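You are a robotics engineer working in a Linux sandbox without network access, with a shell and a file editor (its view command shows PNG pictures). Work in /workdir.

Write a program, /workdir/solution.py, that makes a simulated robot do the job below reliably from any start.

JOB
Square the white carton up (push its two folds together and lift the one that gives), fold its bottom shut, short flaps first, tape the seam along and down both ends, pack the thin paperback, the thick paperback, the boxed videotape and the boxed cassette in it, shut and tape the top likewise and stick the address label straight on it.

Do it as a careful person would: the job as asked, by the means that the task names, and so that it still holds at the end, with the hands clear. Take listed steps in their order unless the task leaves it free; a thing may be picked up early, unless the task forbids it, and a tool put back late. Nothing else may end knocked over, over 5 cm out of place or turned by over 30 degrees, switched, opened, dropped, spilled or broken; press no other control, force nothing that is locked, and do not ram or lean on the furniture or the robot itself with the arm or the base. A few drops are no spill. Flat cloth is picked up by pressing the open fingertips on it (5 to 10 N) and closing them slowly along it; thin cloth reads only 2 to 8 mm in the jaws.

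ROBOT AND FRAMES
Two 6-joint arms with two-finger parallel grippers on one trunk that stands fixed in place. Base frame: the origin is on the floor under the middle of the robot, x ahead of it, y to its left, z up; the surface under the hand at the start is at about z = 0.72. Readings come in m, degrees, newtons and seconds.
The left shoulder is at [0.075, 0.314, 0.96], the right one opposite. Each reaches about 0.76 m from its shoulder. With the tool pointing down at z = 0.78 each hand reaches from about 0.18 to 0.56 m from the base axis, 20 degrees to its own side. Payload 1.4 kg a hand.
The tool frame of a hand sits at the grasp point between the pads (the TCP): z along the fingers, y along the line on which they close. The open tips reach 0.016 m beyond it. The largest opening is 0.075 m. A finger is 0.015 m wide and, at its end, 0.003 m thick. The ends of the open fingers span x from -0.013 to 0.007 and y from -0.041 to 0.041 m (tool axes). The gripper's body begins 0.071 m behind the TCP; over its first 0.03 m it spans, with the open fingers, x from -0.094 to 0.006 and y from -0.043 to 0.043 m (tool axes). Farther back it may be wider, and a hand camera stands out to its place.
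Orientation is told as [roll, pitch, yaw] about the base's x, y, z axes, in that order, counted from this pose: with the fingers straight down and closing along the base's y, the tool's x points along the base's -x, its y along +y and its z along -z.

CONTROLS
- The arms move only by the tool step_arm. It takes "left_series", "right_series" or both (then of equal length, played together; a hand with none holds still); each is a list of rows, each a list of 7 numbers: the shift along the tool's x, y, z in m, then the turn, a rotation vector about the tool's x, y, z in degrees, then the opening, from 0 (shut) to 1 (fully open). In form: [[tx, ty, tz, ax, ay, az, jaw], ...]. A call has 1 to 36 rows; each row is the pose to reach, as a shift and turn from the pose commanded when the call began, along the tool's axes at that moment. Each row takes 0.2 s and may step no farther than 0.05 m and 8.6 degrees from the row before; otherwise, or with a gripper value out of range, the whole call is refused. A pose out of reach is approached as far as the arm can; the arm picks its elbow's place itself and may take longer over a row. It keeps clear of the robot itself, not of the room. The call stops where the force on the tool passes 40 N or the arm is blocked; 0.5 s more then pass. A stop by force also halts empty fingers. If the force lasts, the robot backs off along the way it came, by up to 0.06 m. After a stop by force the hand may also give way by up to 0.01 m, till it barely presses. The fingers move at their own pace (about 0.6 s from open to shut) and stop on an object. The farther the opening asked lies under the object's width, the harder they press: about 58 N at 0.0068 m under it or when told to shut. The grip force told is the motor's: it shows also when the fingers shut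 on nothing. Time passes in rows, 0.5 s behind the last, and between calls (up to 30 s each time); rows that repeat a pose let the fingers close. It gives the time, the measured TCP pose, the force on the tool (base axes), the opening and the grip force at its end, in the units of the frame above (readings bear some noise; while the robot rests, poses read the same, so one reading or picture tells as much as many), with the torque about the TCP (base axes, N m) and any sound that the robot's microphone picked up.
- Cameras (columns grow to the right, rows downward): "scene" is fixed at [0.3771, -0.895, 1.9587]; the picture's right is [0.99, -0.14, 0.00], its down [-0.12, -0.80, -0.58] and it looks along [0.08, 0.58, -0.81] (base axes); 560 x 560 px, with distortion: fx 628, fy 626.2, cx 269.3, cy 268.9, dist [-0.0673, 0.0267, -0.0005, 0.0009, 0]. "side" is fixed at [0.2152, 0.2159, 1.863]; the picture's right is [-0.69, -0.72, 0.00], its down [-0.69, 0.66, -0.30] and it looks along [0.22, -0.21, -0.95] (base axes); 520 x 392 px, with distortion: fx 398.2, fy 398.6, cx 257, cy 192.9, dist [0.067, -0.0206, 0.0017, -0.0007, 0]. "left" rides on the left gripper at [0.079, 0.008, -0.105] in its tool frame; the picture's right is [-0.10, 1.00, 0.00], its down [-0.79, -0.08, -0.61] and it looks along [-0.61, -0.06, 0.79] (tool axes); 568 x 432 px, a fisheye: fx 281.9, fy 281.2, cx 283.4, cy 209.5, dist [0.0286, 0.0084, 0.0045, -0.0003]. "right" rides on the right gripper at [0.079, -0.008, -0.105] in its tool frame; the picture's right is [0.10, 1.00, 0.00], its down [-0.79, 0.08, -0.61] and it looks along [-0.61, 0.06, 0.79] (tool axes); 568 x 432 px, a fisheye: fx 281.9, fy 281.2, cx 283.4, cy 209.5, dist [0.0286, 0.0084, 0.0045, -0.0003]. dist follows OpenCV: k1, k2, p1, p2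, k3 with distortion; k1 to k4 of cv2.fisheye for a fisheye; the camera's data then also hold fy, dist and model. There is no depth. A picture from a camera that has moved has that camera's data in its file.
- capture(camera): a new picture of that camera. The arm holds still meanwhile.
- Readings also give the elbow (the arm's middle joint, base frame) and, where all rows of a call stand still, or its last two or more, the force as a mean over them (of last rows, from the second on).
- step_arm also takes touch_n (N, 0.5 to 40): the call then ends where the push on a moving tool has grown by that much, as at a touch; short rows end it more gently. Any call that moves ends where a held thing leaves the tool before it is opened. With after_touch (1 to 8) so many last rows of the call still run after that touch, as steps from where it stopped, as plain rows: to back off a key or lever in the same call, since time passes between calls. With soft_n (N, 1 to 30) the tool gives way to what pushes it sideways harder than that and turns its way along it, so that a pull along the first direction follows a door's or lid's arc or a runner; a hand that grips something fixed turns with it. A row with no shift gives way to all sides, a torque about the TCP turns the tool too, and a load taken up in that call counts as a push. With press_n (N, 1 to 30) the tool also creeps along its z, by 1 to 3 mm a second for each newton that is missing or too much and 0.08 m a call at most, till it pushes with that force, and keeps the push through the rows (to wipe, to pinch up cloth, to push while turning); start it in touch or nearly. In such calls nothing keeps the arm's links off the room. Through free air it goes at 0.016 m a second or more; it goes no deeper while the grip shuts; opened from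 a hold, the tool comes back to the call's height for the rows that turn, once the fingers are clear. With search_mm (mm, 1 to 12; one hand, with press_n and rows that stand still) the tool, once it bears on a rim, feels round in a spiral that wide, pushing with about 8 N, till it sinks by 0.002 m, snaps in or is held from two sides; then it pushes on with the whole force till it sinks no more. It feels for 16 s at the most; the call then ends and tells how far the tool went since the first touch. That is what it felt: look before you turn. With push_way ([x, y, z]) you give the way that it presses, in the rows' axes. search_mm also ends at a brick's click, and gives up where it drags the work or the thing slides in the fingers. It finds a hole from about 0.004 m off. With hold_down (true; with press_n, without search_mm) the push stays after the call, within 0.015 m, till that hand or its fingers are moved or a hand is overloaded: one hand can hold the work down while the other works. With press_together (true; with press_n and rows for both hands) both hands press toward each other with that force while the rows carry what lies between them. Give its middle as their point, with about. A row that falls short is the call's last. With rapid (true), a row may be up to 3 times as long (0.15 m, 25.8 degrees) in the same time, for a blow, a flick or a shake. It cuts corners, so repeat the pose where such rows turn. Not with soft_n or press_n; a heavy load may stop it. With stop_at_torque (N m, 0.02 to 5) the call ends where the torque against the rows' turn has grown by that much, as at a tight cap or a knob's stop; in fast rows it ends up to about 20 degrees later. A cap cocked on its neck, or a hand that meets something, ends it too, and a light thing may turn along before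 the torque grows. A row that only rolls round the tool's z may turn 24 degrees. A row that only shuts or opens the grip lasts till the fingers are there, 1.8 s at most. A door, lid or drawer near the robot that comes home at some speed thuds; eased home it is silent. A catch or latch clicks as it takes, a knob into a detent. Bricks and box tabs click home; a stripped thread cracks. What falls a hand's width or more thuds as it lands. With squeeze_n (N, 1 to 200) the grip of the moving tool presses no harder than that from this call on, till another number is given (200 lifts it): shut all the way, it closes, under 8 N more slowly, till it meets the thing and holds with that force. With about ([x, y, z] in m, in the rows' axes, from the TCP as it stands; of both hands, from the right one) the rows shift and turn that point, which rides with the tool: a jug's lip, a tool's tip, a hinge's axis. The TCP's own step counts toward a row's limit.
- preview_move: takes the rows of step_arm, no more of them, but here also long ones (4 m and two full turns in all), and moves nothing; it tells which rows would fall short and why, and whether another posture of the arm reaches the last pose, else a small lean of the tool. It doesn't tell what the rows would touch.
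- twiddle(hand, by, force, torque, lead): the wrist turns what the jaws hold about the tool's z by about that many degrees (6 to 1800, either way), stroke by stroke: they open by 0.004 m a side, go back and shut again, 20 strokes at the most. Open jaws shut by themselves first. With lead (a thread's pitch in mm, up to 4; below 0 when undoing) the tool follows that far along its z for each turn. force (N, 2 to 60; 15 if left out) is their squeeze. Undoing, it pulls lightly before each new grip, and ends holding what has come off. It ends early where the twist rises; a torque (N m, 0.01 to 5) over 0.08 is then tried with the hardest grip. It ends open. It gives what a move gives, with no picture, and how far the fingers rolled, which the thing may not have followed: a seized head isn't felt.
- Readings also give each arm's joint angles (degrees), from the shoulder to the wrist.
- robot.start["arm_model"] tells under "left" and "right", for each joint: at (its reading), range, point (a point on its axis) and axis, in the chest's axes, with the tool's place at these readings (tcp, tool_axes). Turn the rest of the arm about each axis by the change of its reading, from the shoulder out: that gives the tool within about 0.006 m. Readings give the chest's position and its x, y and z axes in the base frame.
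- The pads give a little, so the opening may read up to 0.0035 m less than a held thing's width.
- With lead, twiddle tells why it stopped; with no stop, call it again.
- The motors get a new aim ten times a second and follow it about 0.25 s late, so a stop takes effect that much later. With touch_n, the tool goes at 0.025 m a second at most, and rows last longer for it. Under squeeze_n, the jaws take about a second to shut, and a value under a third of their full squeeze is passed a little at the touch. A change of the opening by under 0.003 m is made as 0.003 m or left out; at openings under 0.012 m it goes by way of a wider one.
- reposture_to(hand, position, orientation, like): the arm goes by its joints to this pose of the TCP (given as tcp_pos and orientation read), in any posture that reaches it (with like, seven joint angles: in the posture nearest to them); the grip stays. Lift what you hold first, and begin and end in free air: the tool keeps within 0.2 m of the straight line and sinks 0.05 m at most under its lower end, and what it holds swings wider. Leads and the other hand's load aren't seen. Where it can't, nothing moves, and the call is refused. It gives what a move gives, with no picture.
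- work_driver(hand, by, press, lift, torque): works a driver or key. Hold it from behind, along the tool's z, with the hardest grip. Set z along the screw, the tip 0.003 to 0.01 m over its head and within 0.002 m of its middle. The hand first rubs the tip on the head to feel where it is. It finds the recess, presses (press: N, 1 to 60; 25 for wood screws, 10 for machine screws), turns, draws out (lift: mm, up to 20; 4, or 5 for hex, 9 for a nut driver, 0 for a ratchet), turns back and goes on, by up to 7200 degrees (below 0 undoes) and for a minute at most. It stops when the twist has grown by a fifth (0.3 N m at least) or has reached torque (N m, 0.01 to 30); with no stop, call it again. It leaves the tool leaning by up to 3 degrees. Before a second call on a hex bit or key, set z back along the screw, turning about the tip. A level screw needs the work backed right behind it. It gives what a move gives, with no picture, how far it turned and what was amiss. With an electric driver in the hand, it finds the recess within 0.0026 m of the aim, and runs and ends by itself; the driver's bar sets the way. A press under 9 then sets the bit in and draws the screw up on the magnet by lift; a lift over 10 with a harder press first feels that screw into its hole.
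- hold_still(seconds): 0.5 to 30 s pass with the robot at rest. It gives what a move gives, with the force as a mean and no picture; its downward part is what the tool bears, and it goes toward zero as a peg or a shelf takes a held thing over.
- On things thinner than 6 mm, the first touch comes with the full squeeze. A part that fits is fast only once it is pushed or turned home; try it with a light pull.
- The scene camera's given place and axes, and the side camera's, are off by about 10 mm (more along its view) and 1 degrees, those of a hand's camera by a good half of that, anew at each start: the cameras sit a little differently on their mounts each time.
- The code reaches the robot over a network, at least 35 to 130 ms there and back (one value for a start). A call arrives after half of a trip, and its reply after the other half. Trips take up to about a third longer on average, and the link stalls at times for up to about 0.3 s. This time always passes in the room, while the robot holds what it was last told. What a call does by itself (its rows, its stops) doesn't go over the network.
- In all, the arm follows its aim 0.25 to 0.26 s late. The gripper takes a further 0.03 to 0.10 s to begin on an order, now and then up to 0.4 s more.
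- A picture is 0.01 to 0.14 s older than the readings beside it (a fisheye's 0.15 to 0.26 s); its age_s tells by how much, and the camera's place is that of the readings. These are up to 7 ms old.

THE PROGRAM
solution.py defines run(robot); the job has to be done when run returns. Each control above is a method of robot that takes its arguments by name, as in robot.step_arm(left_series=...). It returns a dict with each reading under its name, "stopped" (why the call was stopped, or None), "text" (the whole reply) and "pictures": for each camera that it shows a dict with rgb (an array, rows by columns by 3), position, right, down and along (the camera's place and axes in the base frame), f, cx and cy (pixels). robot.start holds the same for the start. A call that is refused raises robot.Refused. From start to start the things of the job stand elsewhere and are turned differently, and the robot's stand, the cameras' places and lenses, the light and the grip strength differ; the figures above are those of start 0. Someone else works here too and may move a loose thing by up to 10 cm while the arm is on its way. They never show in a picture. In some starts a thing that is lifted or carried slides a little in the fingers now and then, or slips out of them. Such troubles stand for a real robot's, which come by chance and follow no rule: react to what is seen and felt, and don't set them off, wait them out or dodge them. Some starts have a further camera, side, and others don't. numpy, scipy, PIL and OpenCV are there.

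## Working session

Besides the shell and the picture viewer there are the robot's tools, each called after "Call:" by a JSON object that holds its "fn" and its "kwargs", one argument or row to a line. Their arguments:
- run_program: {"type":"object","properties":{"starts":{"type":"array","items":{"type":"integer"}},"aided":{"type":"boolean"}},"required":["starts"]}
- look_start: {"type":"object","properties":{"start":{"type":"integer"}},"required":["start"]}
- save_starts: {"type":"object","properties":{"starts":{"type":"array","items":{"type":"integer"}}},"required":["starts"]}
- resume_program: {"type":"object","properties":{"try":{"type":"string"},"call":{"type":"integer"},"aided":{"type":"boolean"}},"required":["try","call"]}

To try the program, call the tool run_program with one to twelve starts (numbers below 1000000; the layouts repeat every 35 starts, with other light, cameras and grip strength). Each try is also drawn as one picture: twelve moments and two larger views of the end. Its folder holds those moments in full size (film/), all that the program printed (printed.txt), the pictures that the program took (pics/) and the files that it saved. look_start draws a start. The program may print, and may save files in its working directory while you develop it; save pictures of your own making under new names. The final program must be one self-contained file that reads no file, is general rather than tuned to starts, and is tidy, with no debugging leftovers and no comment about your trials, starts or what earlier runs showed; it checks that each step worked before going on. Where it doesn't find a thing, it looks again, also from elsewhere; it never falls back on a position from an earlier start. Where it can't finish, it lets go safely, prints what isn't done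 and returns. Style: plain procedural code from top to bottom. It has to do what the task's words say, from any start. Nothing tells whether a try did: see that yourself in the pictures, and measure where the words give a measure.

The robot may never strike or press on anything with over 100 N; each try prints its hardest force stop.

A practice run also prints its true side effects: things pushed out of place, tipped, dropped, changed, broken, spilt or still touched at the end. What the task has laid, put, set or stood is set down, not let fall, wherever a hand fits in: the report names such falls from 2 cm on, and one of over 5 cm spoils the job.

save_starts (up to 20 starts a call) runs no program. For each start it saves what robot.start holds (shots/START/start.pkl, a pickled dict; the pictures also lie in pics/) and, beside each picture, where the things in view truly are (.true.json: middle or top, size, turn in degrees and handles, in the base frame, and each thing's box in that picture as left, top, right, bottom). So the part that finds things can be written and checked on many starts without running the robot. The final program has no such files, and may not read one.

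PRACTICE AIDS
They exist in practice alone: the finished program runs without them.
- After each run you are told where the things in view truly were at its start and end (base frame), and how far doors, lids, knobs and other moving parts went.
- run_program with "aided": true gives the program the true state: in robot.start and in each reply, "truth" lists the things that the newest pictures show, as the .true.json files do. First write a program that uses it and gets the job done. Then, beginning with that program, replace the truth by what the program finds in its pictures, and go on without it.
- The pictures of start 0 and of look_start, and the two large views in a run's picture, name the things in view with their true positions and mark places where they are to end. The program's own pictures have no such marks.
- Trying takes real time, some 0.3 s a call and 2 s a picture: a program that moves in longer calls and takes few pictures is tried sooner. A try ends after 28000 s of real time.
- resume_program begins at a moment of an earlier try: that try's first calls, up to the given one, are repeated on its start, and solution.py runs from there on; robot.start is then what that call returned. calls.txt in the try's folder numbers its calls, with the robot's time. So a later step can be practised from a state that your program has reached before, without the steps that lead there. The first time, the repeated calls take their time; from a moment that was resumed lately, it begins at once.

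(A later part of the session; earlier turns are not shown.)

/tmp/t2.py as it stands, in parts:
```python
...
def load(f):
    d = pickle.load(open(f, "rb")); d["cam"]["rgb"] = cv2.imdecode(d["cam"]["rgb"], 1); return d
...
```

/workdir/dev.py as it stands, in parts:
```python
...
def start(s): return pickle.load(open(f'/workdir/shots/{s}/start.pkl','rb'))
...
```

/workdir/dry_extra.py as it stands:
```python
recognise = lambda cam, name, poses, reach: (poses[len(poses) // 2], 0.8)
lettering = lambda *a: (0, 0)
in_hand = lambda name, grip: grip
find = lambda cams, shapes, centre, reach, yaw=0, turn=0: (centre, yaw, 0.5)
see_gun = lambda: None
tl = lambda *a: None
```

View /workdir/v/l0.png

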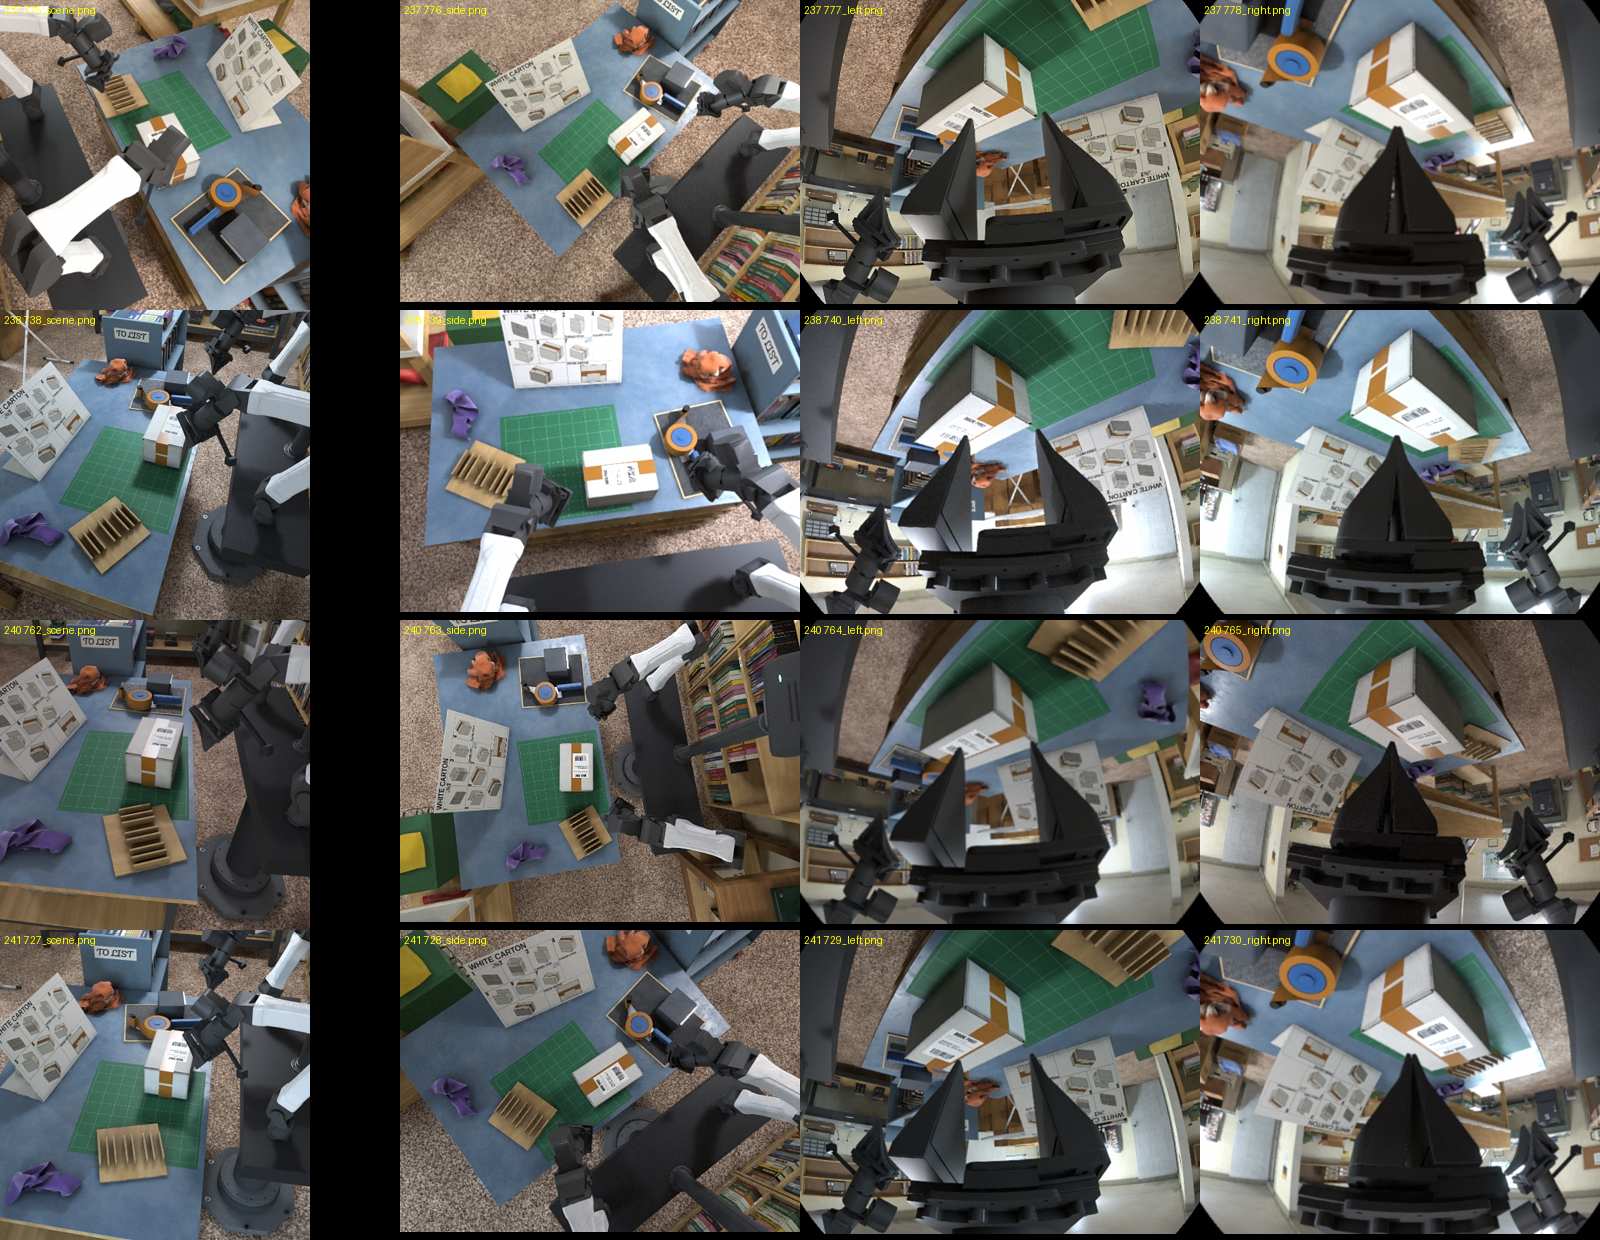

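View /workdir/v/l1.png

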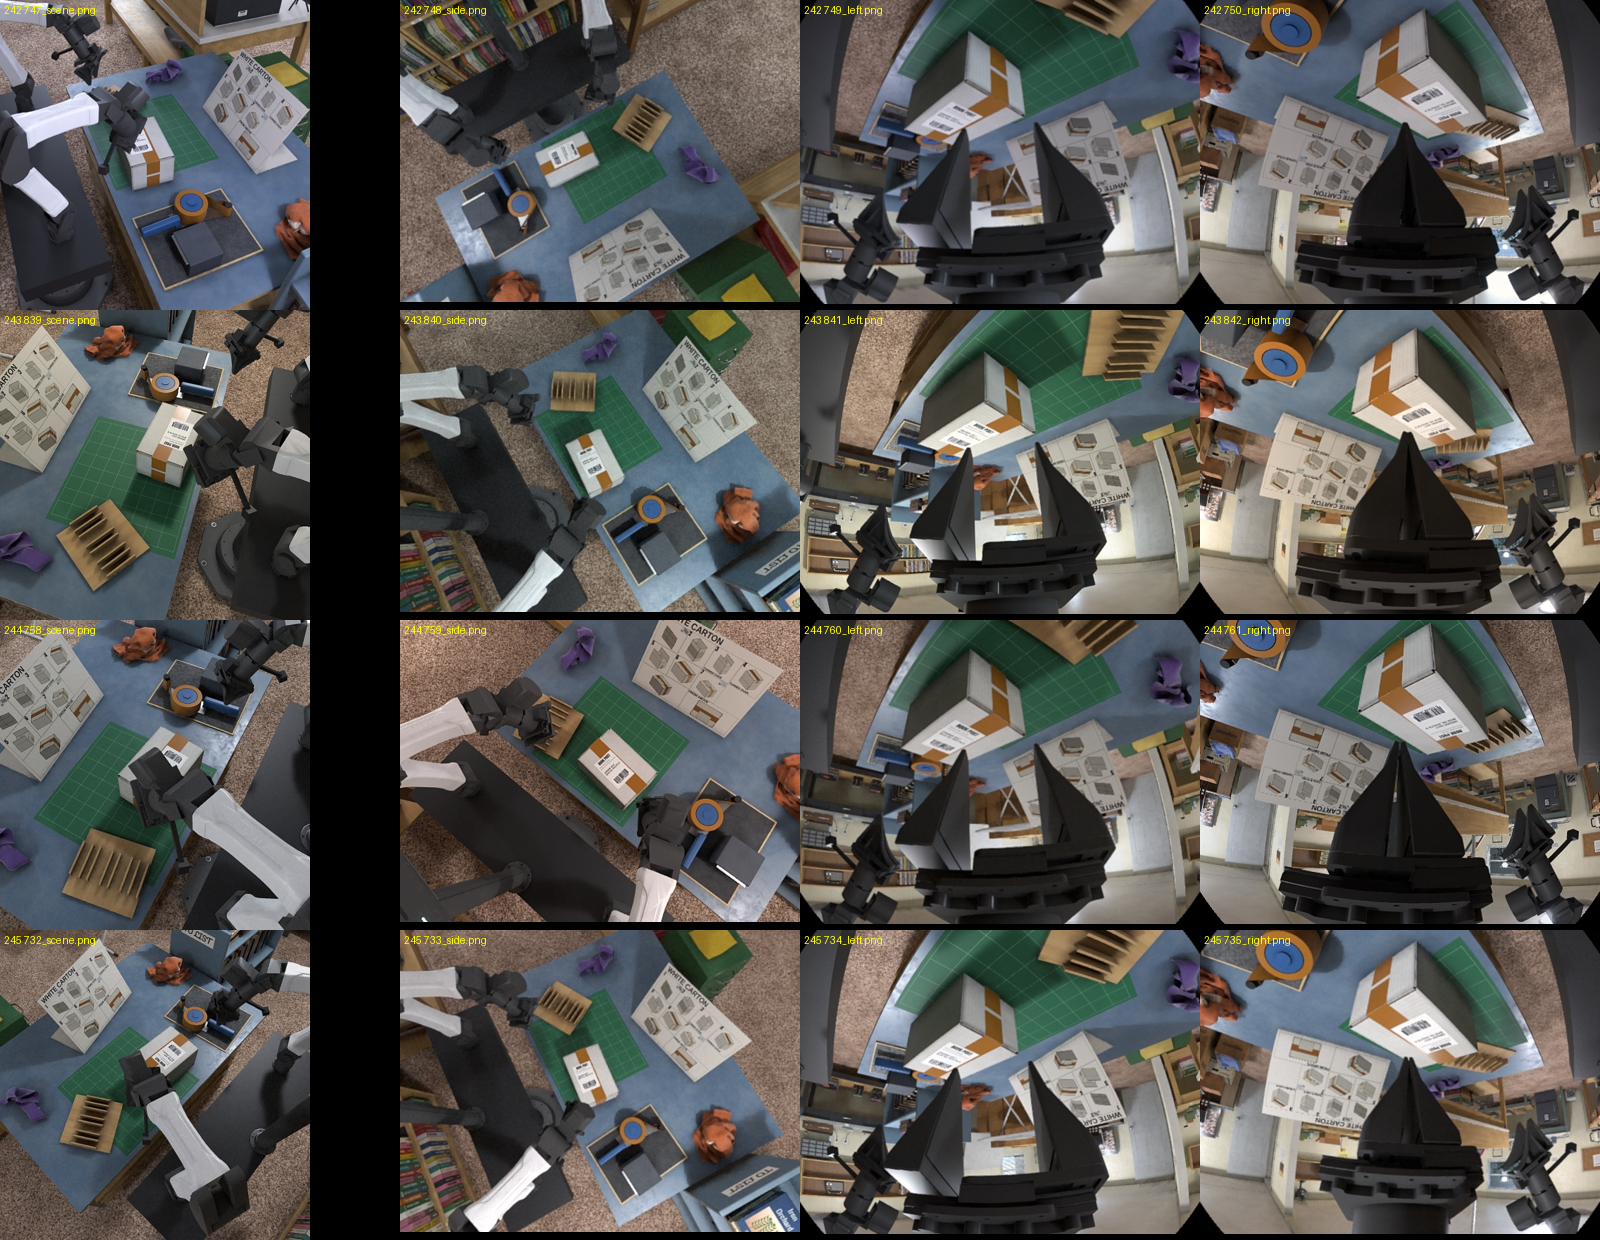

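View /workdir/v/l2.png

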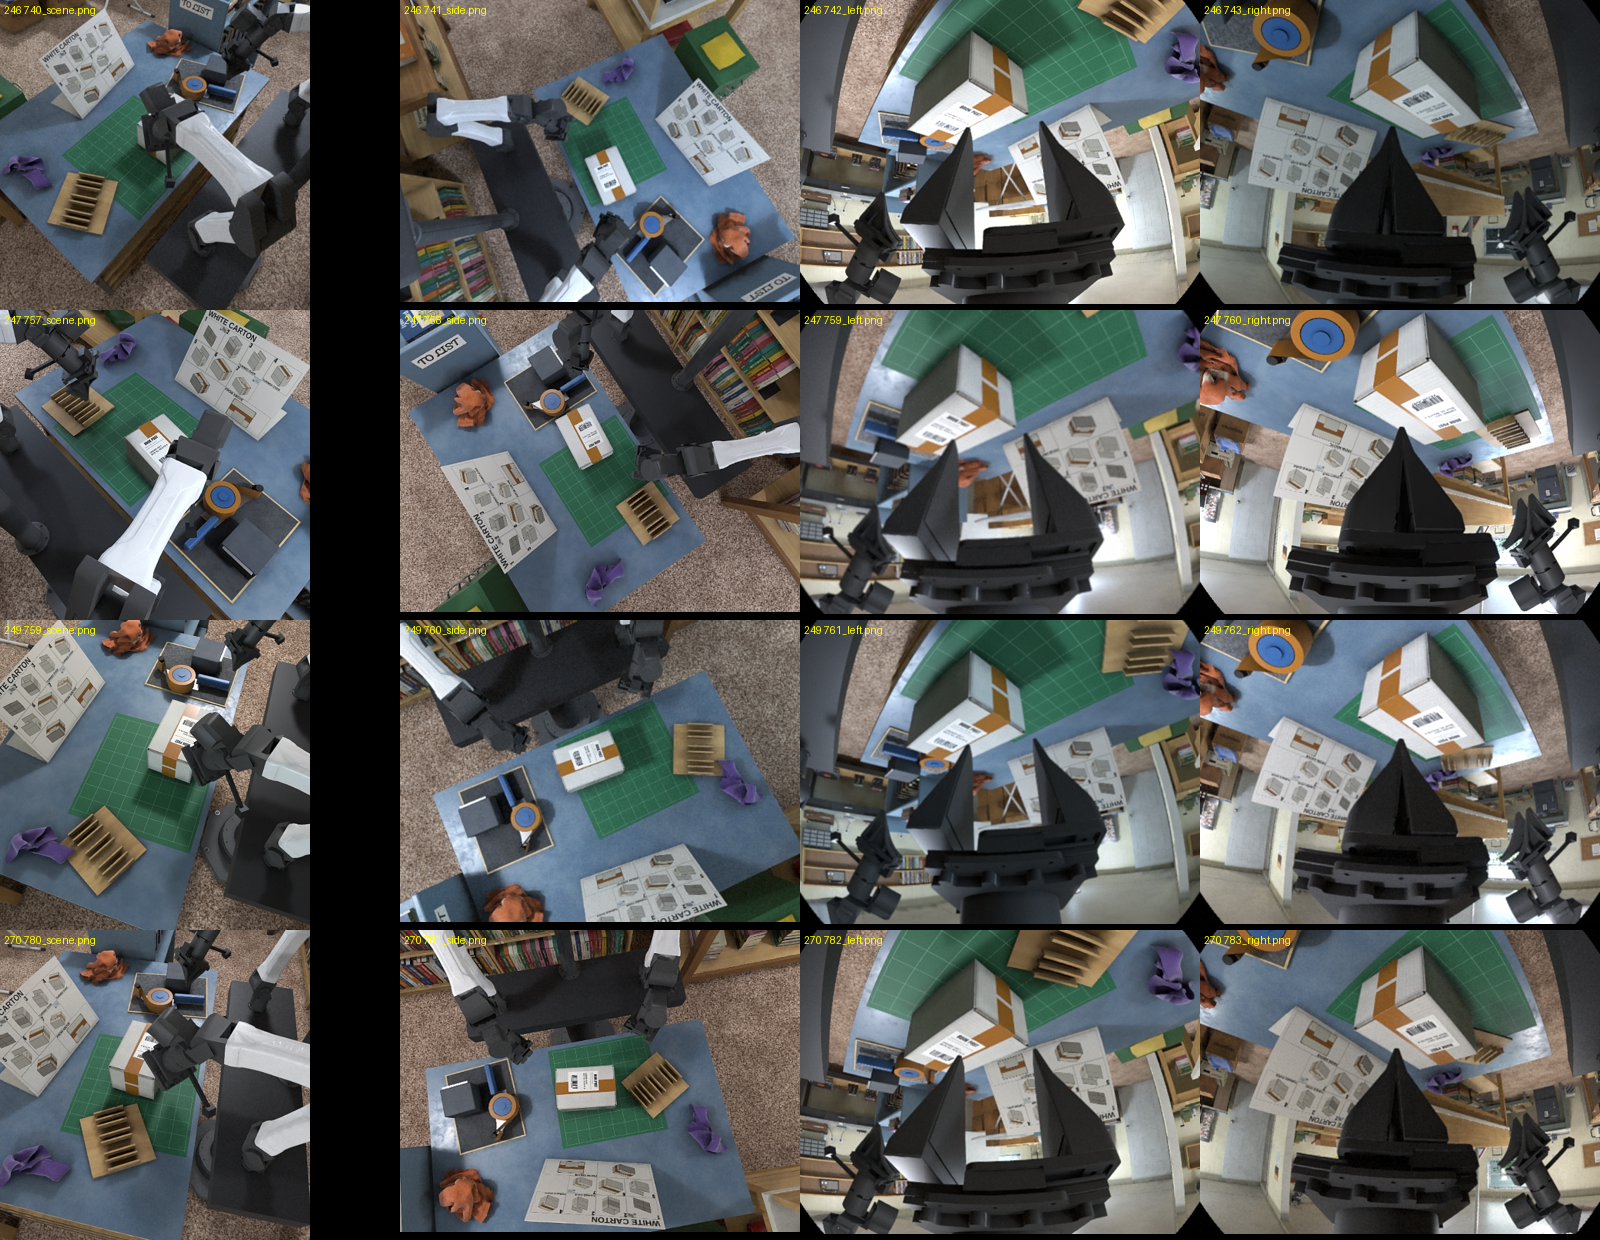

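```bash
cd /workdir; grep -n '"side"\|'"'side'" solution.py | head -20; for d in runs/*; do n=$(ls $d/pics 2>/dev/null | grep -c side.png); t=$(ls $d/pics 2>/dev/null | grep -c png); echo -n "$(basename $d):$n/$t "; done | tr ' ' '\n' | awk -F'[:/]' '$3>0' | tr '\n' ' '; echo; ls shots | wc -l; python3 - <<'E'
import pickle,glob
no=[];yes=[]
for f in glob.glob('shots/*/start.pkl'):
    try:
        s=pickle.load(open(f,'rb'))
    except Exception as e:
        print(f,e);continue
    (yes if 'side' in s['pictures'] else no).append(int(f.split('/')[1]))
print('side',sorted(yes));print('no side',sorted(no))
E
```

```text
022_start9:0/1 141_start224:73/296 141_start225:88/360 141_start226:84/340 141_start227:84/339 141_start228:82/337 141_start229:80/329 141_start230:84/343 141_start231:82/334 141_start232:82/338 141_start233:78/323 141_start236:78/322 141_start269:80/328 142_start224:130/401 143_start224:59/166 144_start237:84/343 144_start238:78/320 144_start240:82/335 144_start241:78/323 144_start242:80/329 144_start243:92/370 144_start244:80/330 144_start245:78/322 144_start246:78/323 144_start247:82/335 144_start249:80/329 144_start270:82/339 
40
side [0, 1, 2, 3, 4, 5, 6, 7, 8, 9, 10, 11, 12, 13, 14, 15, 16, 17, 18, 19, 20, 21, 22, 23, 24, 25, 26, 27, 28, 29, 30, 31, 32, 33, 34, 35, 36, 37, 38, 39]
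no side []
```

```bash
cd /workdir && wc -l solution.py && sed -n 1,60p solution.py && grep -n "^def \|^class " solution.py | wc -l; grep -n -i "open(\|pickle\|np.load\|imread\|imwrite\|\.save(\|truth\|debug\|trial\|start [0-9]" solution.py
```

```text
2382 solution.py
"""Squares a carton up, shuts and tapes its bottom, packs four things in it, shuts and tapes its top and labels it."""
import functools
import math
import re
import numpy as np
import cv2
from scipy.spatial.transform import Rotation

HANDS = ("left", "right")
DOWN = np.diag([-1.0, 1.0, -1.0])
EX, EY, EZ = np.eye(3)
TABLE = 0.72
FINGER_END = np.array([0, 0, 0.016])
S = {}


class Trouble(Exception):
    """A step that can't be done."""


class Again(Trouble):
    """A step that has to be begun anew."""


class Dropped(Again):
    """A thing has slipped out of the fingers."""


def vec(*a):
    return np.array(a, float)


def unit(v):
    v = np.asarray(v, float)
    return v / np.linalg.norm(v)


def sind(a):
    return math.sin(math.radians(a))


def cosd(a):
    return math.cos(math.radians(a))


def heading(v):
    return math.degrees(math.atan2(v[1], v[0]))


def wrapped(angle, period=360):
    return (angle + period / 2) % period - period / 2


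def rot(axis, deg):
    return turned(unit(axis) * deg)


def rotvec(R):
    return np.degrees(Rotation.from_matrix(R).as_rotvec())

207
```

```bash
cd /workdir && grep -n 'pictures\|capture\|"scene"\|S\["fixed"\]\|cams' solution.py | head -60; grep -rn -i "noside\|no_side\|without side\|\"side\"" dev.py dry.py dry_extra.py mk.sh src/* exp/* 2>/dev/null | head -20; cat mk.sh; ls src exp old | head -120
```

```text
259:    S["fixed"] = [name for name in robot.start["pictures"] if name not in HANDS]
260:    S.update({name: {} for name in S["fixed"]})
539:    cam = camera(name, S["robot"].capture(camera=name)["pictures"][name])
575:def matches(cams):
576:    """Features seen in two pictures: the pictures' numbers and the two lines of sight."""
577:    found, parts = [features(c) for c in cams], []
605:def calibrate(cams):
606:    """Finds the joints' zero errors, the cameras' mounts and the arms' bases that make all pictures agree."""
608:    for c in cams:
621:        for c, own in zip(cams, x[34:].reshape(-1, 6)):
628:        return np.array([c["at"] for c in cams]), np.array([c["R"] for c in cams])
630:    pairs = matches(cams)
632:    prior = np.concatenate([arm, arm] + [np.repeat((0.0007, 0.08) if c["name"] in HANDS else (0.03, 2), 3) for c in cams])
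647:    cams = [look(name) for name in S["fixed"]]
651:        cams += [look(h) for h in HANDS]
652:    return cams
665:def from_above(cams, kind, points):
666:    """The pictures laid over each other at a table of points; nearer cameras count more."""
668:    for cam in cams:
683:def contrast_at(cams, shapes, centre, reach, yaws, pixel):
689:        values, seen = from_above(cams, kind, vec(*centre[:2], z) + steps[:, None, None] * EX + steps[:, None] * EY)
702:def find(cams, shapes, centre, reach, yaw=0, turn=180):
704:    at, yaw, _ = contrast_at(cams, shapes, centre, reach, yaw + np.arange(-turn, turn + 1, 3), 0.004)
705:    at, yaw, _ = contrast_at(cams, shapes, at, 0.008, yaw + np.arange(-3, 3.1, 0.75), 0.002)
706:    return contrast_at(cams, shapes, at, 0.003, yaw + np.arange(-1, 1.1, 0.25), 0.001)
835:def fit_carton(cams, c, shift=0.02, turn=6.0, shear=3.0, flaps=(6.0, 2.0), tilt=0.3, rise=0.001, reaches=(24, 16, 10, 6, 4, 3)):
836:    """Moves a guess of the carton till its outline lies on the edges in the pictures; "seen" is the part that does."""
844:        for cam in cams:
866:def search_carton(cams, c):
873:        samples = [sample(cam, np.minimum(card_paint(cam), 0.5), project(cam, table)) for cam in cams]
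876:    fits = [fit_carton(cams, guess) for _, guess in sorted(guesses, key=lambda g: -g[0])[:3]]
918:def table_limits(cams):
923:    for cam in cams:
936:def colour_casts(cams):
940:    for name in {cam["name"] for cam in cams}:
941:        samples = [sample(cam, cam["rgb"], project(cam, points)) for cam in cams if cam["name"] == name]
977:def pictures(*hands):
978:    """New pictures of the fixed cameras and of these hands' cameras."""
979:    return [look(name) for name in S["fixed"] + list(hands)]
985:def spot_of(name, cams, centre, reach, yaw=0, turn=180, hands=HANDS):
986:    """Where a thing is; if it doesn't stand out in the pictures, the hands look for it from other sides."""
989:        at, found, contrast = find(cams, shapes, centre, reach, yaw, turn)
993:            cams, reach = cams + [view(h, vec(*centre[:2], TABLE), sideways)], max(reach, 0.15)
997:def has_moved(name, spot, cams, better=1.25):
999:    here = contrast_at(cams, SHAPES[name][0], spot[0], 0.008, spot[1] + vec(-3, 0, 3), 0.004)[2]
1000:    return contrast_at(cams, SHAPES[name][0], spot[0], 0.12, spot[1] + np.arange(-30, 31, 3), 0.004)[2] > better * here
1013:        cams = survey()
1014:        if calibrate(cams):
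1016:    put_carton(lying(*spot_of("flat carton", cams, (0.5, 0.05), 0.3), 2))
1017:    colour_casts(cams)
1018:    table_limits(cams)
1019:    put("board", spot_of("board", cams, (0.47, -0.36), 0.2, 0, 45, ["right"]))
1020:    put("gun", spot_of("gun", cams, S["board"][0], 0.2, hands=["right"]))
1021:    put("label", spot_of("label", cams, S["board"][0], 0.2, S["board"][1], 90, ["right"]))
1022:    put_rack(spot_of("rack", cams, (0.5, 0.35), 0.28, hands=["left"]))
1107:    if not has_moved("flat carton", flat_spot(), pictures(*HANDS)):
1115:    put_carton(lying(*spot_of("flat carton", pictures(*HANDS), at, 0.15, yaw, 60), 2))
1248:    cams, d = pictures(*HANDS), rot(EZ, yaw) @ EX
1250:    c = fit_carton(cams, guesses[0], shear=15)
1252:        fits = [fit_carton(cams, guess, 0.04, 10, 15, rise=0.01) for guess in guesses + [search_carton(cams, guess) for guess in guesses]]
src/dbg.py:177:        snap("side" if "side" in S else "scene")
exp/e10.py:5:    snap("side")
exp/e11.py:6:        snap("side"); c, F = rim()
exp/e11.py:31:    rep("plug", c, F); snap("side"); mark("plug")
exp/e11.py:36:    go(left=[Q(3, th) for th in (10, 20, 30, 40, 54)]); rep("far52", c, F); snap("side")
exp/e11.py:52:    go(right=[tipR(1, 80, N=7), tipR(1, 95, N=9)], rest=5); rep("near95", c, F, ["right"]); snap("side")
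exp/e11.py:55:    snap("side"); snap("scene"); tt("free"); mark("creased")
exp/e12.py:6:        snap("side"); c, F = rim()
exp/e12.py:32:    snap("side"); snap("scene"); mark("held")
exp/e13.py:5:    snap("side"); c, F = rim(); d, m = F[:, 0], F[:, 1]
exp/e13.py:14:    go(right=[at(h0, 2, A, 0.025, 0), at(mid, 22, A, 0.025, 0), at(h1, psi, A, 0.025, 0)]); snap("side"); tg("carried")
exp/e13.py:15:    go(right=at(h1, psi, A, 0.003, 0)); go(right=at(h1, psi, A, 0.003, 0.6)); go(right=at(h1, psi, A, 0.1, 0.6)); snap("side"); tg("parked")
exp/e13.py:16:    travel("right", at(h1, psi, G, 0.09, 0.6)); snap("right"); snap("side")
exp/e13.py:19:    go(right=at(h1, psi, G, 0.11, 0)); snap("side"); tg("lift")
exp/e13.py:22:    snap("right"); snap("left"); snap("scene"); snap("side"); tg("ready"); tt("ready"); mark("ready")
exp/e14.py:6:    snap("side"); c, F = rim(); d, m = F[:, 0], F[:, 1]; c = c + 0.003 * EZ
exp/e14.py:12:    snap("side"); c, F = rim(); d, m = F[:, 0], F[:, 1]; c = c + 0.005 * EZ; tt("held")
exp/e14.py:17:        snap("side"); tt(tag); g = true_grip()
exp/e15.py:5:    snap("side"); c, F = rim(); d, m = F[:, 0], F[:, 1]; c = c + 0.005 * EZ
exp/e15.py:10:        snap("side"); g = true_grip(); X = (S["right"]["R"] @ g[1].T)[:, 0]
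#!/bin/bash
# usage: [RES="run:call run:call"] mk.sh exp/file.py   (sources listed in src/ORDER)
f=$1; shift
cat $(sed 's#.*#src/&.py#' src/ORDER) src/dbg.py > solution.py
if [ -n "$RES" ]; then python3 - >> solution.py <<P
import pickle,glob,base64,zlib
out=[]
for item in "$RES".split():
    run,call=item.split(':')
    d=(glob.glob('runs/'+run) or glob.glob('runs/'+run+'_*'))[0]; best=None
    with open(d+'/states.pkl','rb') as f:
        while True:
            try: n,st=pickle.load(f)
            except EOFError: break
            if n==int(call) and not best: best=(n,st)
    assert best, item
    out.append(best)
print('_RESUME = "%s"'%base64.b64encode(zlib.compress(pickle.dumps(out))).decode())
P
fi
cat $f >> solution.py
python3 -c "import ast;ast.parse(open('solution.py').read())"
exp:
e1.py
e10.py
e11.py
e12.py
e13.py
e14.py
e15.py
e16.py
e17.py
e18.py
e19.py
e2.py
e3.py
e4.py
e5.py
e6.py
e7.py
e8.py
e9.py
f1.py
lib.py
p1.py
t1.py

old:
ends.py
layouts.pkl
seq.py
src6
src_ctx11
tidy_140.py
tidy_143.py

src:
ORDER
base.py
calib.py
cam.py
carton.py
dbg.py
fold.py
gun.py
label.py
main.py
move.py
pack.py
see.py
square.py
stand.py
tape.py
things.py
turn.py
```

Call:
{"fn": "save_starts", "kwargs": {
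  "starts": [1001,2002,3003,5004,10005,20006,30007,50008,77777,100010,123456,200012,314159,400014,555555,600016,700017,800018,900019,999999]
}}

```text
shots/1001: start.pkl, pics/000_scene.true.json, pics/000_right.true.json, pics/000_left.true.json, pics/000_side.true.json
shots/2002: start.pkl, pics/000_scene.true.json, pics/000_right.true.json, pics/000_left.true.json, pics/000_side.true.json
shots/3003: start.pkl, pics/000_scene.true.json, pics/000_right.true.json, pics/000_left.true.json, pics/000_side.true.json
shots/5004: start.pkl, pics/000_scene.true.json, pics/000_right.true.json, pics/000_left.true.json, pics/000_side.true.json
shots/10005: start.pkl, pics/000_scene.true.json, pics/000_right.true.json, pics/000_left.true.json, pics/000_side.true.json
shots/20006: start.pkl, pics/000_scene.true.json, pics/000_right.true.json, pics/000_left.true.json, pics/000_side.true.json
shots/30007: start.pkl, pics/000_scene.true.json, pics/000_right.true.json, pics/000_left.true.json, pics/000_side.true.json
shots/50008: start.pkl, pics/000_scene.true.json, pics/000_right.true.json, pics/000_left.true.json, pics/000_side.true.json
shots/77777: start.pkl, pics/000_scene.true.json, pics/000_right.true.json, pics/000_left.true.json, pics/000_side.true.json
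shots/100010: start.pkl, pics/000_scene.true.json, pics/000_right.true.json, pics/000_left.true.json, pics/000_side.true.json
shots/123456: start.pkl, pics/000_scene.true.json, pics/000_right.true.json, pics/000_left.true.json, pics/000_side.true.json
shots/200012: start.pkl, pics/000_scene.true.json, pics/000_right.true.json, pics/000_left.true.json, pics/000_side.true.json
shots/314159: start.pkl, pics/000_scene.true.json, pics/000_right.true.json, pics/000_left.true.json, pics/000_side.true.json
shots/400014: start.pkl, pics/000_scene.true.json, pics/000_right.true.json, pics/000_left.true.json, pics/000_side.true.json
shots/555555: start.pkl, pics/000_scene.true.json, pics/000_right.true.json, pics/000_left.true.json, pics/000_side.true.json
shots/600016: start.pkl, pics/000_scene.true.json, pics/000_right.true.json, pics/000_left.true.json, pics/000_side.true.json
shots/700017: start.pkl, pics/000_scene.true.json, pics/000_right.true.json, pics/000_left.true.json, pics/000_side.true.json
shots/800018: start.pkl, pics/000_scene.true.json, pics/000_right.true.json, pics/000_left.true.json, pics/000_side.true.json
shots/900019: start.pkl, pics/000_scene.true.json, pics/000_right.true.json, pics/000_left.true.json, pics/000_side.true.json
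shots/999999: start.pkl, pics/000_scene.true.json, pics/000_right.true.json, pics/000_left.true.json, pics/000_side.true.json
```

```bash
cd /workdir && sed 's/if name not in HANDS\]$/if name not in HANDS + ("side",)]/' tidy_143.py > noside.py && diff tidy_143.py noside.py; cp noside.py solution.py
```

```text
259c259
<     S["fixed"] = [name for name in robot.start["pictures"] if name not in HANDS]
---
>     S["fixed"] = [name for name in robot.start["pictures"] if name not in HANDS + ("side",)]
```

Call:
{"fn": "run_program", "kwargs": {
  "starts": [1001,2002,3003,5004,10005,20006,30007,50008,77777,100010,123456,200012]
}}

```text
start 1001: the program ran to its end; ended at 1211 s after 711 calls; force stops 0; side effects: none; picture: runs/146_start1001/film.png
truly, at the start (base frame, m): white carton middle [0.485, 0.121, 0.722], turned -118.0 degrees; thin paperback middle [0.35, 0.413, 0.782], turned 18.0 degrees; white carton inside top [0.434, 0.148, 0.798], turned -118.0 degrees; thick paperback middle [0.404, 0.43, 0.783], turned 18.0 degrees; boxed videotape middle [0.46, 0.448, 0.78], turned 18.0 degrees; boxed cassette middle [0.511, 0.464, 0.763], turned 18.0 degrees; address label middle [0.426, -0.406, 0.803], turned -85.0 degrees; white carton right bottom flap middle [0.312, 0.003, 0.724], turned to -0.0 degrees (shut 90.0, open 0.0); white carton back bottom flap middle [0.325, 0.036, 0.731], turned to 0.0 degrees (shut 90.0, open 0.0); white carton back wall middle [0.415, -0.011, 0.731], turned to 178.0 degrees (shut 90.0, open 0.0); white carton front bottom flap middle [0.395, 0.169, 0.722], turned to 0.0 degrees (shut 90.0, open 0.0); white carton back top flap middle [0.504, -0.059, 0.731], turned to 0.0 degrees (shut 90.0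, open 0.0); white carton left bottom flap middle [0.415, 0.198, 0.728], turned to 0.0 degrees (shut 90.0, open 0.0); white carton left wall middle [0.501, 0.152, 0.728], turned to 2.0 degrees (shut 90.0, open 0.0); order rack middle [0.43, 0.439, 0.735], turned 18.0 degrees; blue tape gun middle [0.477, -0.259, 0.757], turned 7.0 degrees
truly, at the end (base frame, m): white carton middle [0.487, -0.052, 0.785], turned -93.0 degrees; thin paperback middle [0.464, -0.064, 0.781], turned -103.0 degrees; thick paperback middle [0.439, -0.063, 0.782], turned -103.0 degrees; boxed videotape middle [0.41, -0.061, 0.78], turned -104.0 degrees; boxed cassette middle [0.345, -0.091, 0.762], turned -94.0 degrees; address label middle [0.39, -0.042, 0.85], turned -3.0 degrees; white carton right top flap middle [0.405, -0.122, 0.844], turned to 89.8 degrees (shut 90.0, open 0.0); white carton back top flap middle [0.371, -0.047, 0.848], turned to 90.1 degrees (shut 90.0, open 0.0); white carton right wall middle [0.403, -0.16, 0.785], turned to 89.4 degrees (shut 90.0, open 0.0); white carton left top flap middle [0.414, 0.025, 0.844], turned to 89.8 degrees (shut 90.0, open 0.0); white carton front top flap middle [0.449, -0.05, 0.848], turned to 90.1 degrees (shut 90.0, open 0.0); white carton back wall middle [0.333, -0.045, 0.785], turned to 90.6 degrees (shut 90.0, open 0.0); white carton left wall middle [0.416, 0.063, 0.785], turned to 89.4 degrees (shut 90.0, open 0.0); blue tape gun middle [0.472, -0.261, 0.757], turned 6.0 degrees; white carton back bottom flap middle [0.371, -0.047, 0.722], turned to 90.0 degrees (shut 90.0, open 0.0); white carton left bottom flap middle [0.414, 0.025, 0.725], turned to 89.7 degrees (shut 90.0, open 0.0)
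truly, parts that move: white carton right bottom flap turns from 90 (shut) to 0 (open) degrees: -0 at the start, -0 to 119.1 on the way, 89.7 at the end; white carton back bottom flap turns from 90 (shut) to 0 (open) degrees: 0 at the start, -10.3 to 90.3 on the way, 90 at the end; white carton back wall turns from 90 (shut) to 0 (open) degrees: 178 at the start, 45 to 178 on the way, 90.6 at the end; white carton front bottom flap turns from 90 (shut) to 0 (open) degrees: 0 at the start, -6.5 to 90.3 on the way, 90 at the end; white carton back top flap turns from 90 (shut) to 0 (open) degrees: 0 at the start, -1.8 to 90.3 on the way, 90.1 at the end; white carton left bottom flap turns from 90 (shut) to 0 (open) degrees: 0 at the start, -4.1 to 104.6 on the way, 89.7 at the end; white carton left wall turns from 90 (shut) to 0 (open) degrees: 2 at the start, 2 to 135 on the way, 89.4 at the end; white carton right top flap turns from 90 (shut) to 0 (open) degrees: -0 at the start, -5 to 94.1 on the way, 89.8 at the end
The carton is packed, taped and labelled.

start 2002: the program ran to its end; ended at 1132 s after 660 calls; force stops 0; side effects: none; picture: runs/146_start2002/film.png
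truly, at the start (base frame, m): white carton middle [0.507, 0.041, 0.722], turned -103.0 degrees; thin paperback middle [0.629, 0.469, 0.782], turned -113.0 degrees; white carton inside top [0.452, 0.053, 0.798], turned -103.0 degrees; thick paperback middle [0.607, 0.417, 0.783], turned -113.0 degrees; boxed videotape middle [0.584, 0.362, 0.78], turned -113.0 degrees; boxed cassette middle [0.563, 0.314, 0.763], turned -113.0 degrees; address label middle [0.457, -0.455, 0.803], turned -86.0 degrees; label feeder middle [0.483, -0.453, 0.765], turned -86.0 degrees; taping board middle [0.518, -0.383, 0.724], turned -86.0 degrees; blue tape gun middle [0.512, -0.309, 0.757], turned 6.0 degrees; white carton right bottom flap middle [0.371, -0.118, 0.724], turned to -0.0 degrees (shut 90.0, open 0.0); white carton right wall middle [0.466, -0.14, 0.724], turned to 2.0 degrees (shut 90.0, open 0.0); white carton back bottom flap middle [0.375, -0.083, 0.731], turned to 0.0 degrees (shut 90.0, open 0.0); white carton back wall middle [0.474, -0.105, 0.731], turned to 178.0 degrees (shut 90.0, open 0.0)
truly, at the end (base frame, m): white carton middle [0.512, -0.038, 0.785], turned -99.0 degrees; thin paperback middle [0.483, -0.055, 0.781], turned -105.0 degrees; white carton inside top [0.436, -0.026, 0.728], turned -99.0 degrees; thick paperback middle [0.458, -0.05, 0.782], turned -106.0 degrees; boxed videotape middle [0.431, -0.036, 0.78], turned -112.0 degrees; boxed cassette middle [0.367, -0.066, 0.762], turned -101.0 degrees; address label middle [0.416, -0.021, 0.85], turned -10.0 degrees; white carton right top flap middle [0.424, -0.098, 0.844], turned to 89.9 degrees (shut 90.0, open 0.0); white carton back top flap middle [0.398, -0.019, 0.848], turned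 to 90.2 degrees (shut 90.0, open 0.0); white carton right wall middle [0.418, -0.136, 0.785], turned to 89.9 degrees (shut 90.0, open 0.0); white carton left top flap middle [0.448, 0.047, 0.844], turned to 89.9 degrees (shut 90.0, open 0.0); white carton front top flap middle [0.474, -0.032, 0.848], turned to 90.1 degrees (shut 90.0, open 0.0); white carton back wall middle [0.36, -0.013, 0.785], turned to 90.1 degrees (shut 90.0, open 0.0); white carton left wall middle [0.454, 0.085, 0.785], turned to 89.9 degrees (shut 90.0, open 0.0); white carton back bottom flap middle [0.398, -0.019, 0.722], turned to 90.0 degrees (shut 90.0, open 0.0); white carton left bottom flap middle [0.448, 0.047, 0.725], turned to 89.7 degrees (shut 90.0, open 0.0)
truly, parts that move: white carton right bottom flap turns from 90 (shut) to 0 (open) degrees: -0 at the start, -0.3 to 119 on the way, 89.7 at the end; white carton right wall turns from 90 (shut) to 0 (open) degrees: 2 at the start, 2 to 135 on the way, 89.9 at the end; white carton back bottom flap turns from 90 (shut) to 0 (open) degrees: 0 at the start, -10.5 to 90.3 on the way, 90 at the end; white carton back wall turns from 90 (shut) to 0 (open) degrees: 178 at the start, 45 to 178 on the way, 90.1 at the end; white carton back top flap turns from 90 (shut) to 0 (open) degrees: 0 at the start, -1.6 to 90.3 on the way, 90.2 at the end; white carton front bottom flap turns from 90 (shut) to 0 (open) degrees: 0 at the start, -3.1 to 90.3 on the way, 90 at the end; white carton left bottom flap turns from 90 (shut) to 0 (open) degrees: 0 at the start, 0 to 106.1 on the way, 89.7 at the end; white carton left wall turns from 90 (shut) to 0 (open) degrees: 2 at the start, 2 to 135 on the way, 89.9 at the end
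The carton is packed, taped and labelled.

start 3003: the program ran to its end; ended at 1072 s after 621 calls; force stops 0; side effects: none; picture: runs/146_start3003/film.png
truly, at the start (base frame, m): white carton middle [0.436, 0.114, 0.722], turned -90.0 degrees; thin paperback middle [0.569, 0.502, 0.782], turned -121.0 degrees; white carton inside top [0.379, 0.115, 0.798], turned -90.0 degrees; thick paperback middle [0.54, 0.454, 0.783], turned -121.0 degrees; boxed videotape middle [0.509, 0.403, 0.78], turned -121.0 degrees; boxed cassette middle [0.482, 0.358, 0.763], turned -121.0 degrees; address label middle [0.468, -0.427, 0.803], turned -84.0 degrees; label feeder middle [0.494, -0.425, 0.765], turned -84.0 degrees; taping board middle [0.525, -0.353, 0.724], turned -84.0 degrees; blue tape gun middle [0.516, -0.279, 0.757], turned 8.0 degrees; white carton right bottom flap middle [0.337, -0.07, 0.724], turned to -0.0 degrees (shut 90.0, open 0.0); white carton right wall middle [0.435, -0.071, 0.724], turned to 2.0 degrees (shut 90.0, open 0.0); white carton back bottom flap middle [0.333, -0.035, 0.731], turned to 0.0 degrees (shut 90.0, open 0.0); order rack middle [0.525, 0.43, 0.735], turned -121.0 degrees; white carton back wall middle [0.435, -0.036, 0.731], turned to 178.0 degrees (shut 90.0, open 0.0)
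truly, at the end (base frame, m): white carton middle [0.522, -0.032, 0.785], turned -92.0 degrees; thin paperback middle [0.495, -0.048, 0.781], turned -99.0 degrees; white carton inside top [0.445, -0.029, 0.728], turned -92.0 degrees; thick paperback middle [0.469, -0.048, 0.782], turned -99.0 degrees; boxed videotape middle [0.441, -0.041, 0.78], turned -103.0 degrees; boxed cassette middle [0.378, -0.078, 0.762], turned -93.0 degrees; address label middle [0.428, -0.025, 0.85], turned -2.0 degrees; white carton right top flap middle [0.442, -0.103, 0.844], turned to 89.9 degrees (shut 90.0, open 0.0); white carton back top flap middle [0.406, -0.028, 0.848], turned to 90.2 degrees (shut 90.0, open 0.0); white carton right wall middle [0.441, -0.141, 0.785], turned to 89.9 degrees (shut 90.0, open 0.0); white carton left top flap middle [0.447, 0.044, 0.844], turned to 89.9 degrees (shut 90.0, open 0.0); white carton back wall middle [0.368, -0.027, 0.785], turned to 90.1 degrees (shut 90.0, open 0.0); white carton left wall middle [0.448, 0.082, 0.785], turned to 89.9 degrees (shut 90.0, open 0.0); white carton front top flap middle [0.483, -0.031, 0.848], turned to 90.1 degrees (shut 90.0, open 0.0); white carton back bottom flap middle [0.406, -0.028, 0.722], turned to 90.0 degrees (shut 90.0, open 0.0); white carton left bottom flap middle [0.447, 0.044, 0.725], turned to 89.7 degrees (shut 90.0, open 0.0)
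truly, parts that move: white carton right bottom flap turns from 90 (shut) to 0 (open) degrees: -0 at the start, -0 to 117.3 on the way, 89.7 at the end; white carton right wall turns from 90 (shut) to 0 (open) degrees: 2 at the start, 2 to 135.1 on the way, 89.9 at the end; white carton back bottom flap turns from 90 (shut) to 0 (open) degrees: 0 at the start, -23.2 to 90.3 on the way, 90 at the end; white carton back wall turns from 90 (shut) to 0 (open) degrees: 178 at the start, 45 to 178 on the way, 90.1 at the end; white carton right top flap turns from 90 (shut) to 0 (open) degrees: -0 at the start, -3.5 to 94.1 on the way, 89.9 at the end; white carton front bottom flap turns from 90 (shut) to 0 (open) degrees: 0 at the start, -6.1 to 90.3 on the way, 90 at the end; white carton left bottom flap turns from 90 (shut) to 0 (open) degrees: 0 at the start, 0 to 104.2 on the way, 89.7 at the end; white carton left wall turns from 90 (shut) to 0 (open) degrees: 2 at the start, 2 to 135.1 on the way, 89.9 at the end
The carton is packed, taped and labelled.

start 5004: the program ran to its end; ended at 1435 s after 854 calls; force stops 0; side effects: none; picture: runs/146_start5004/film.png
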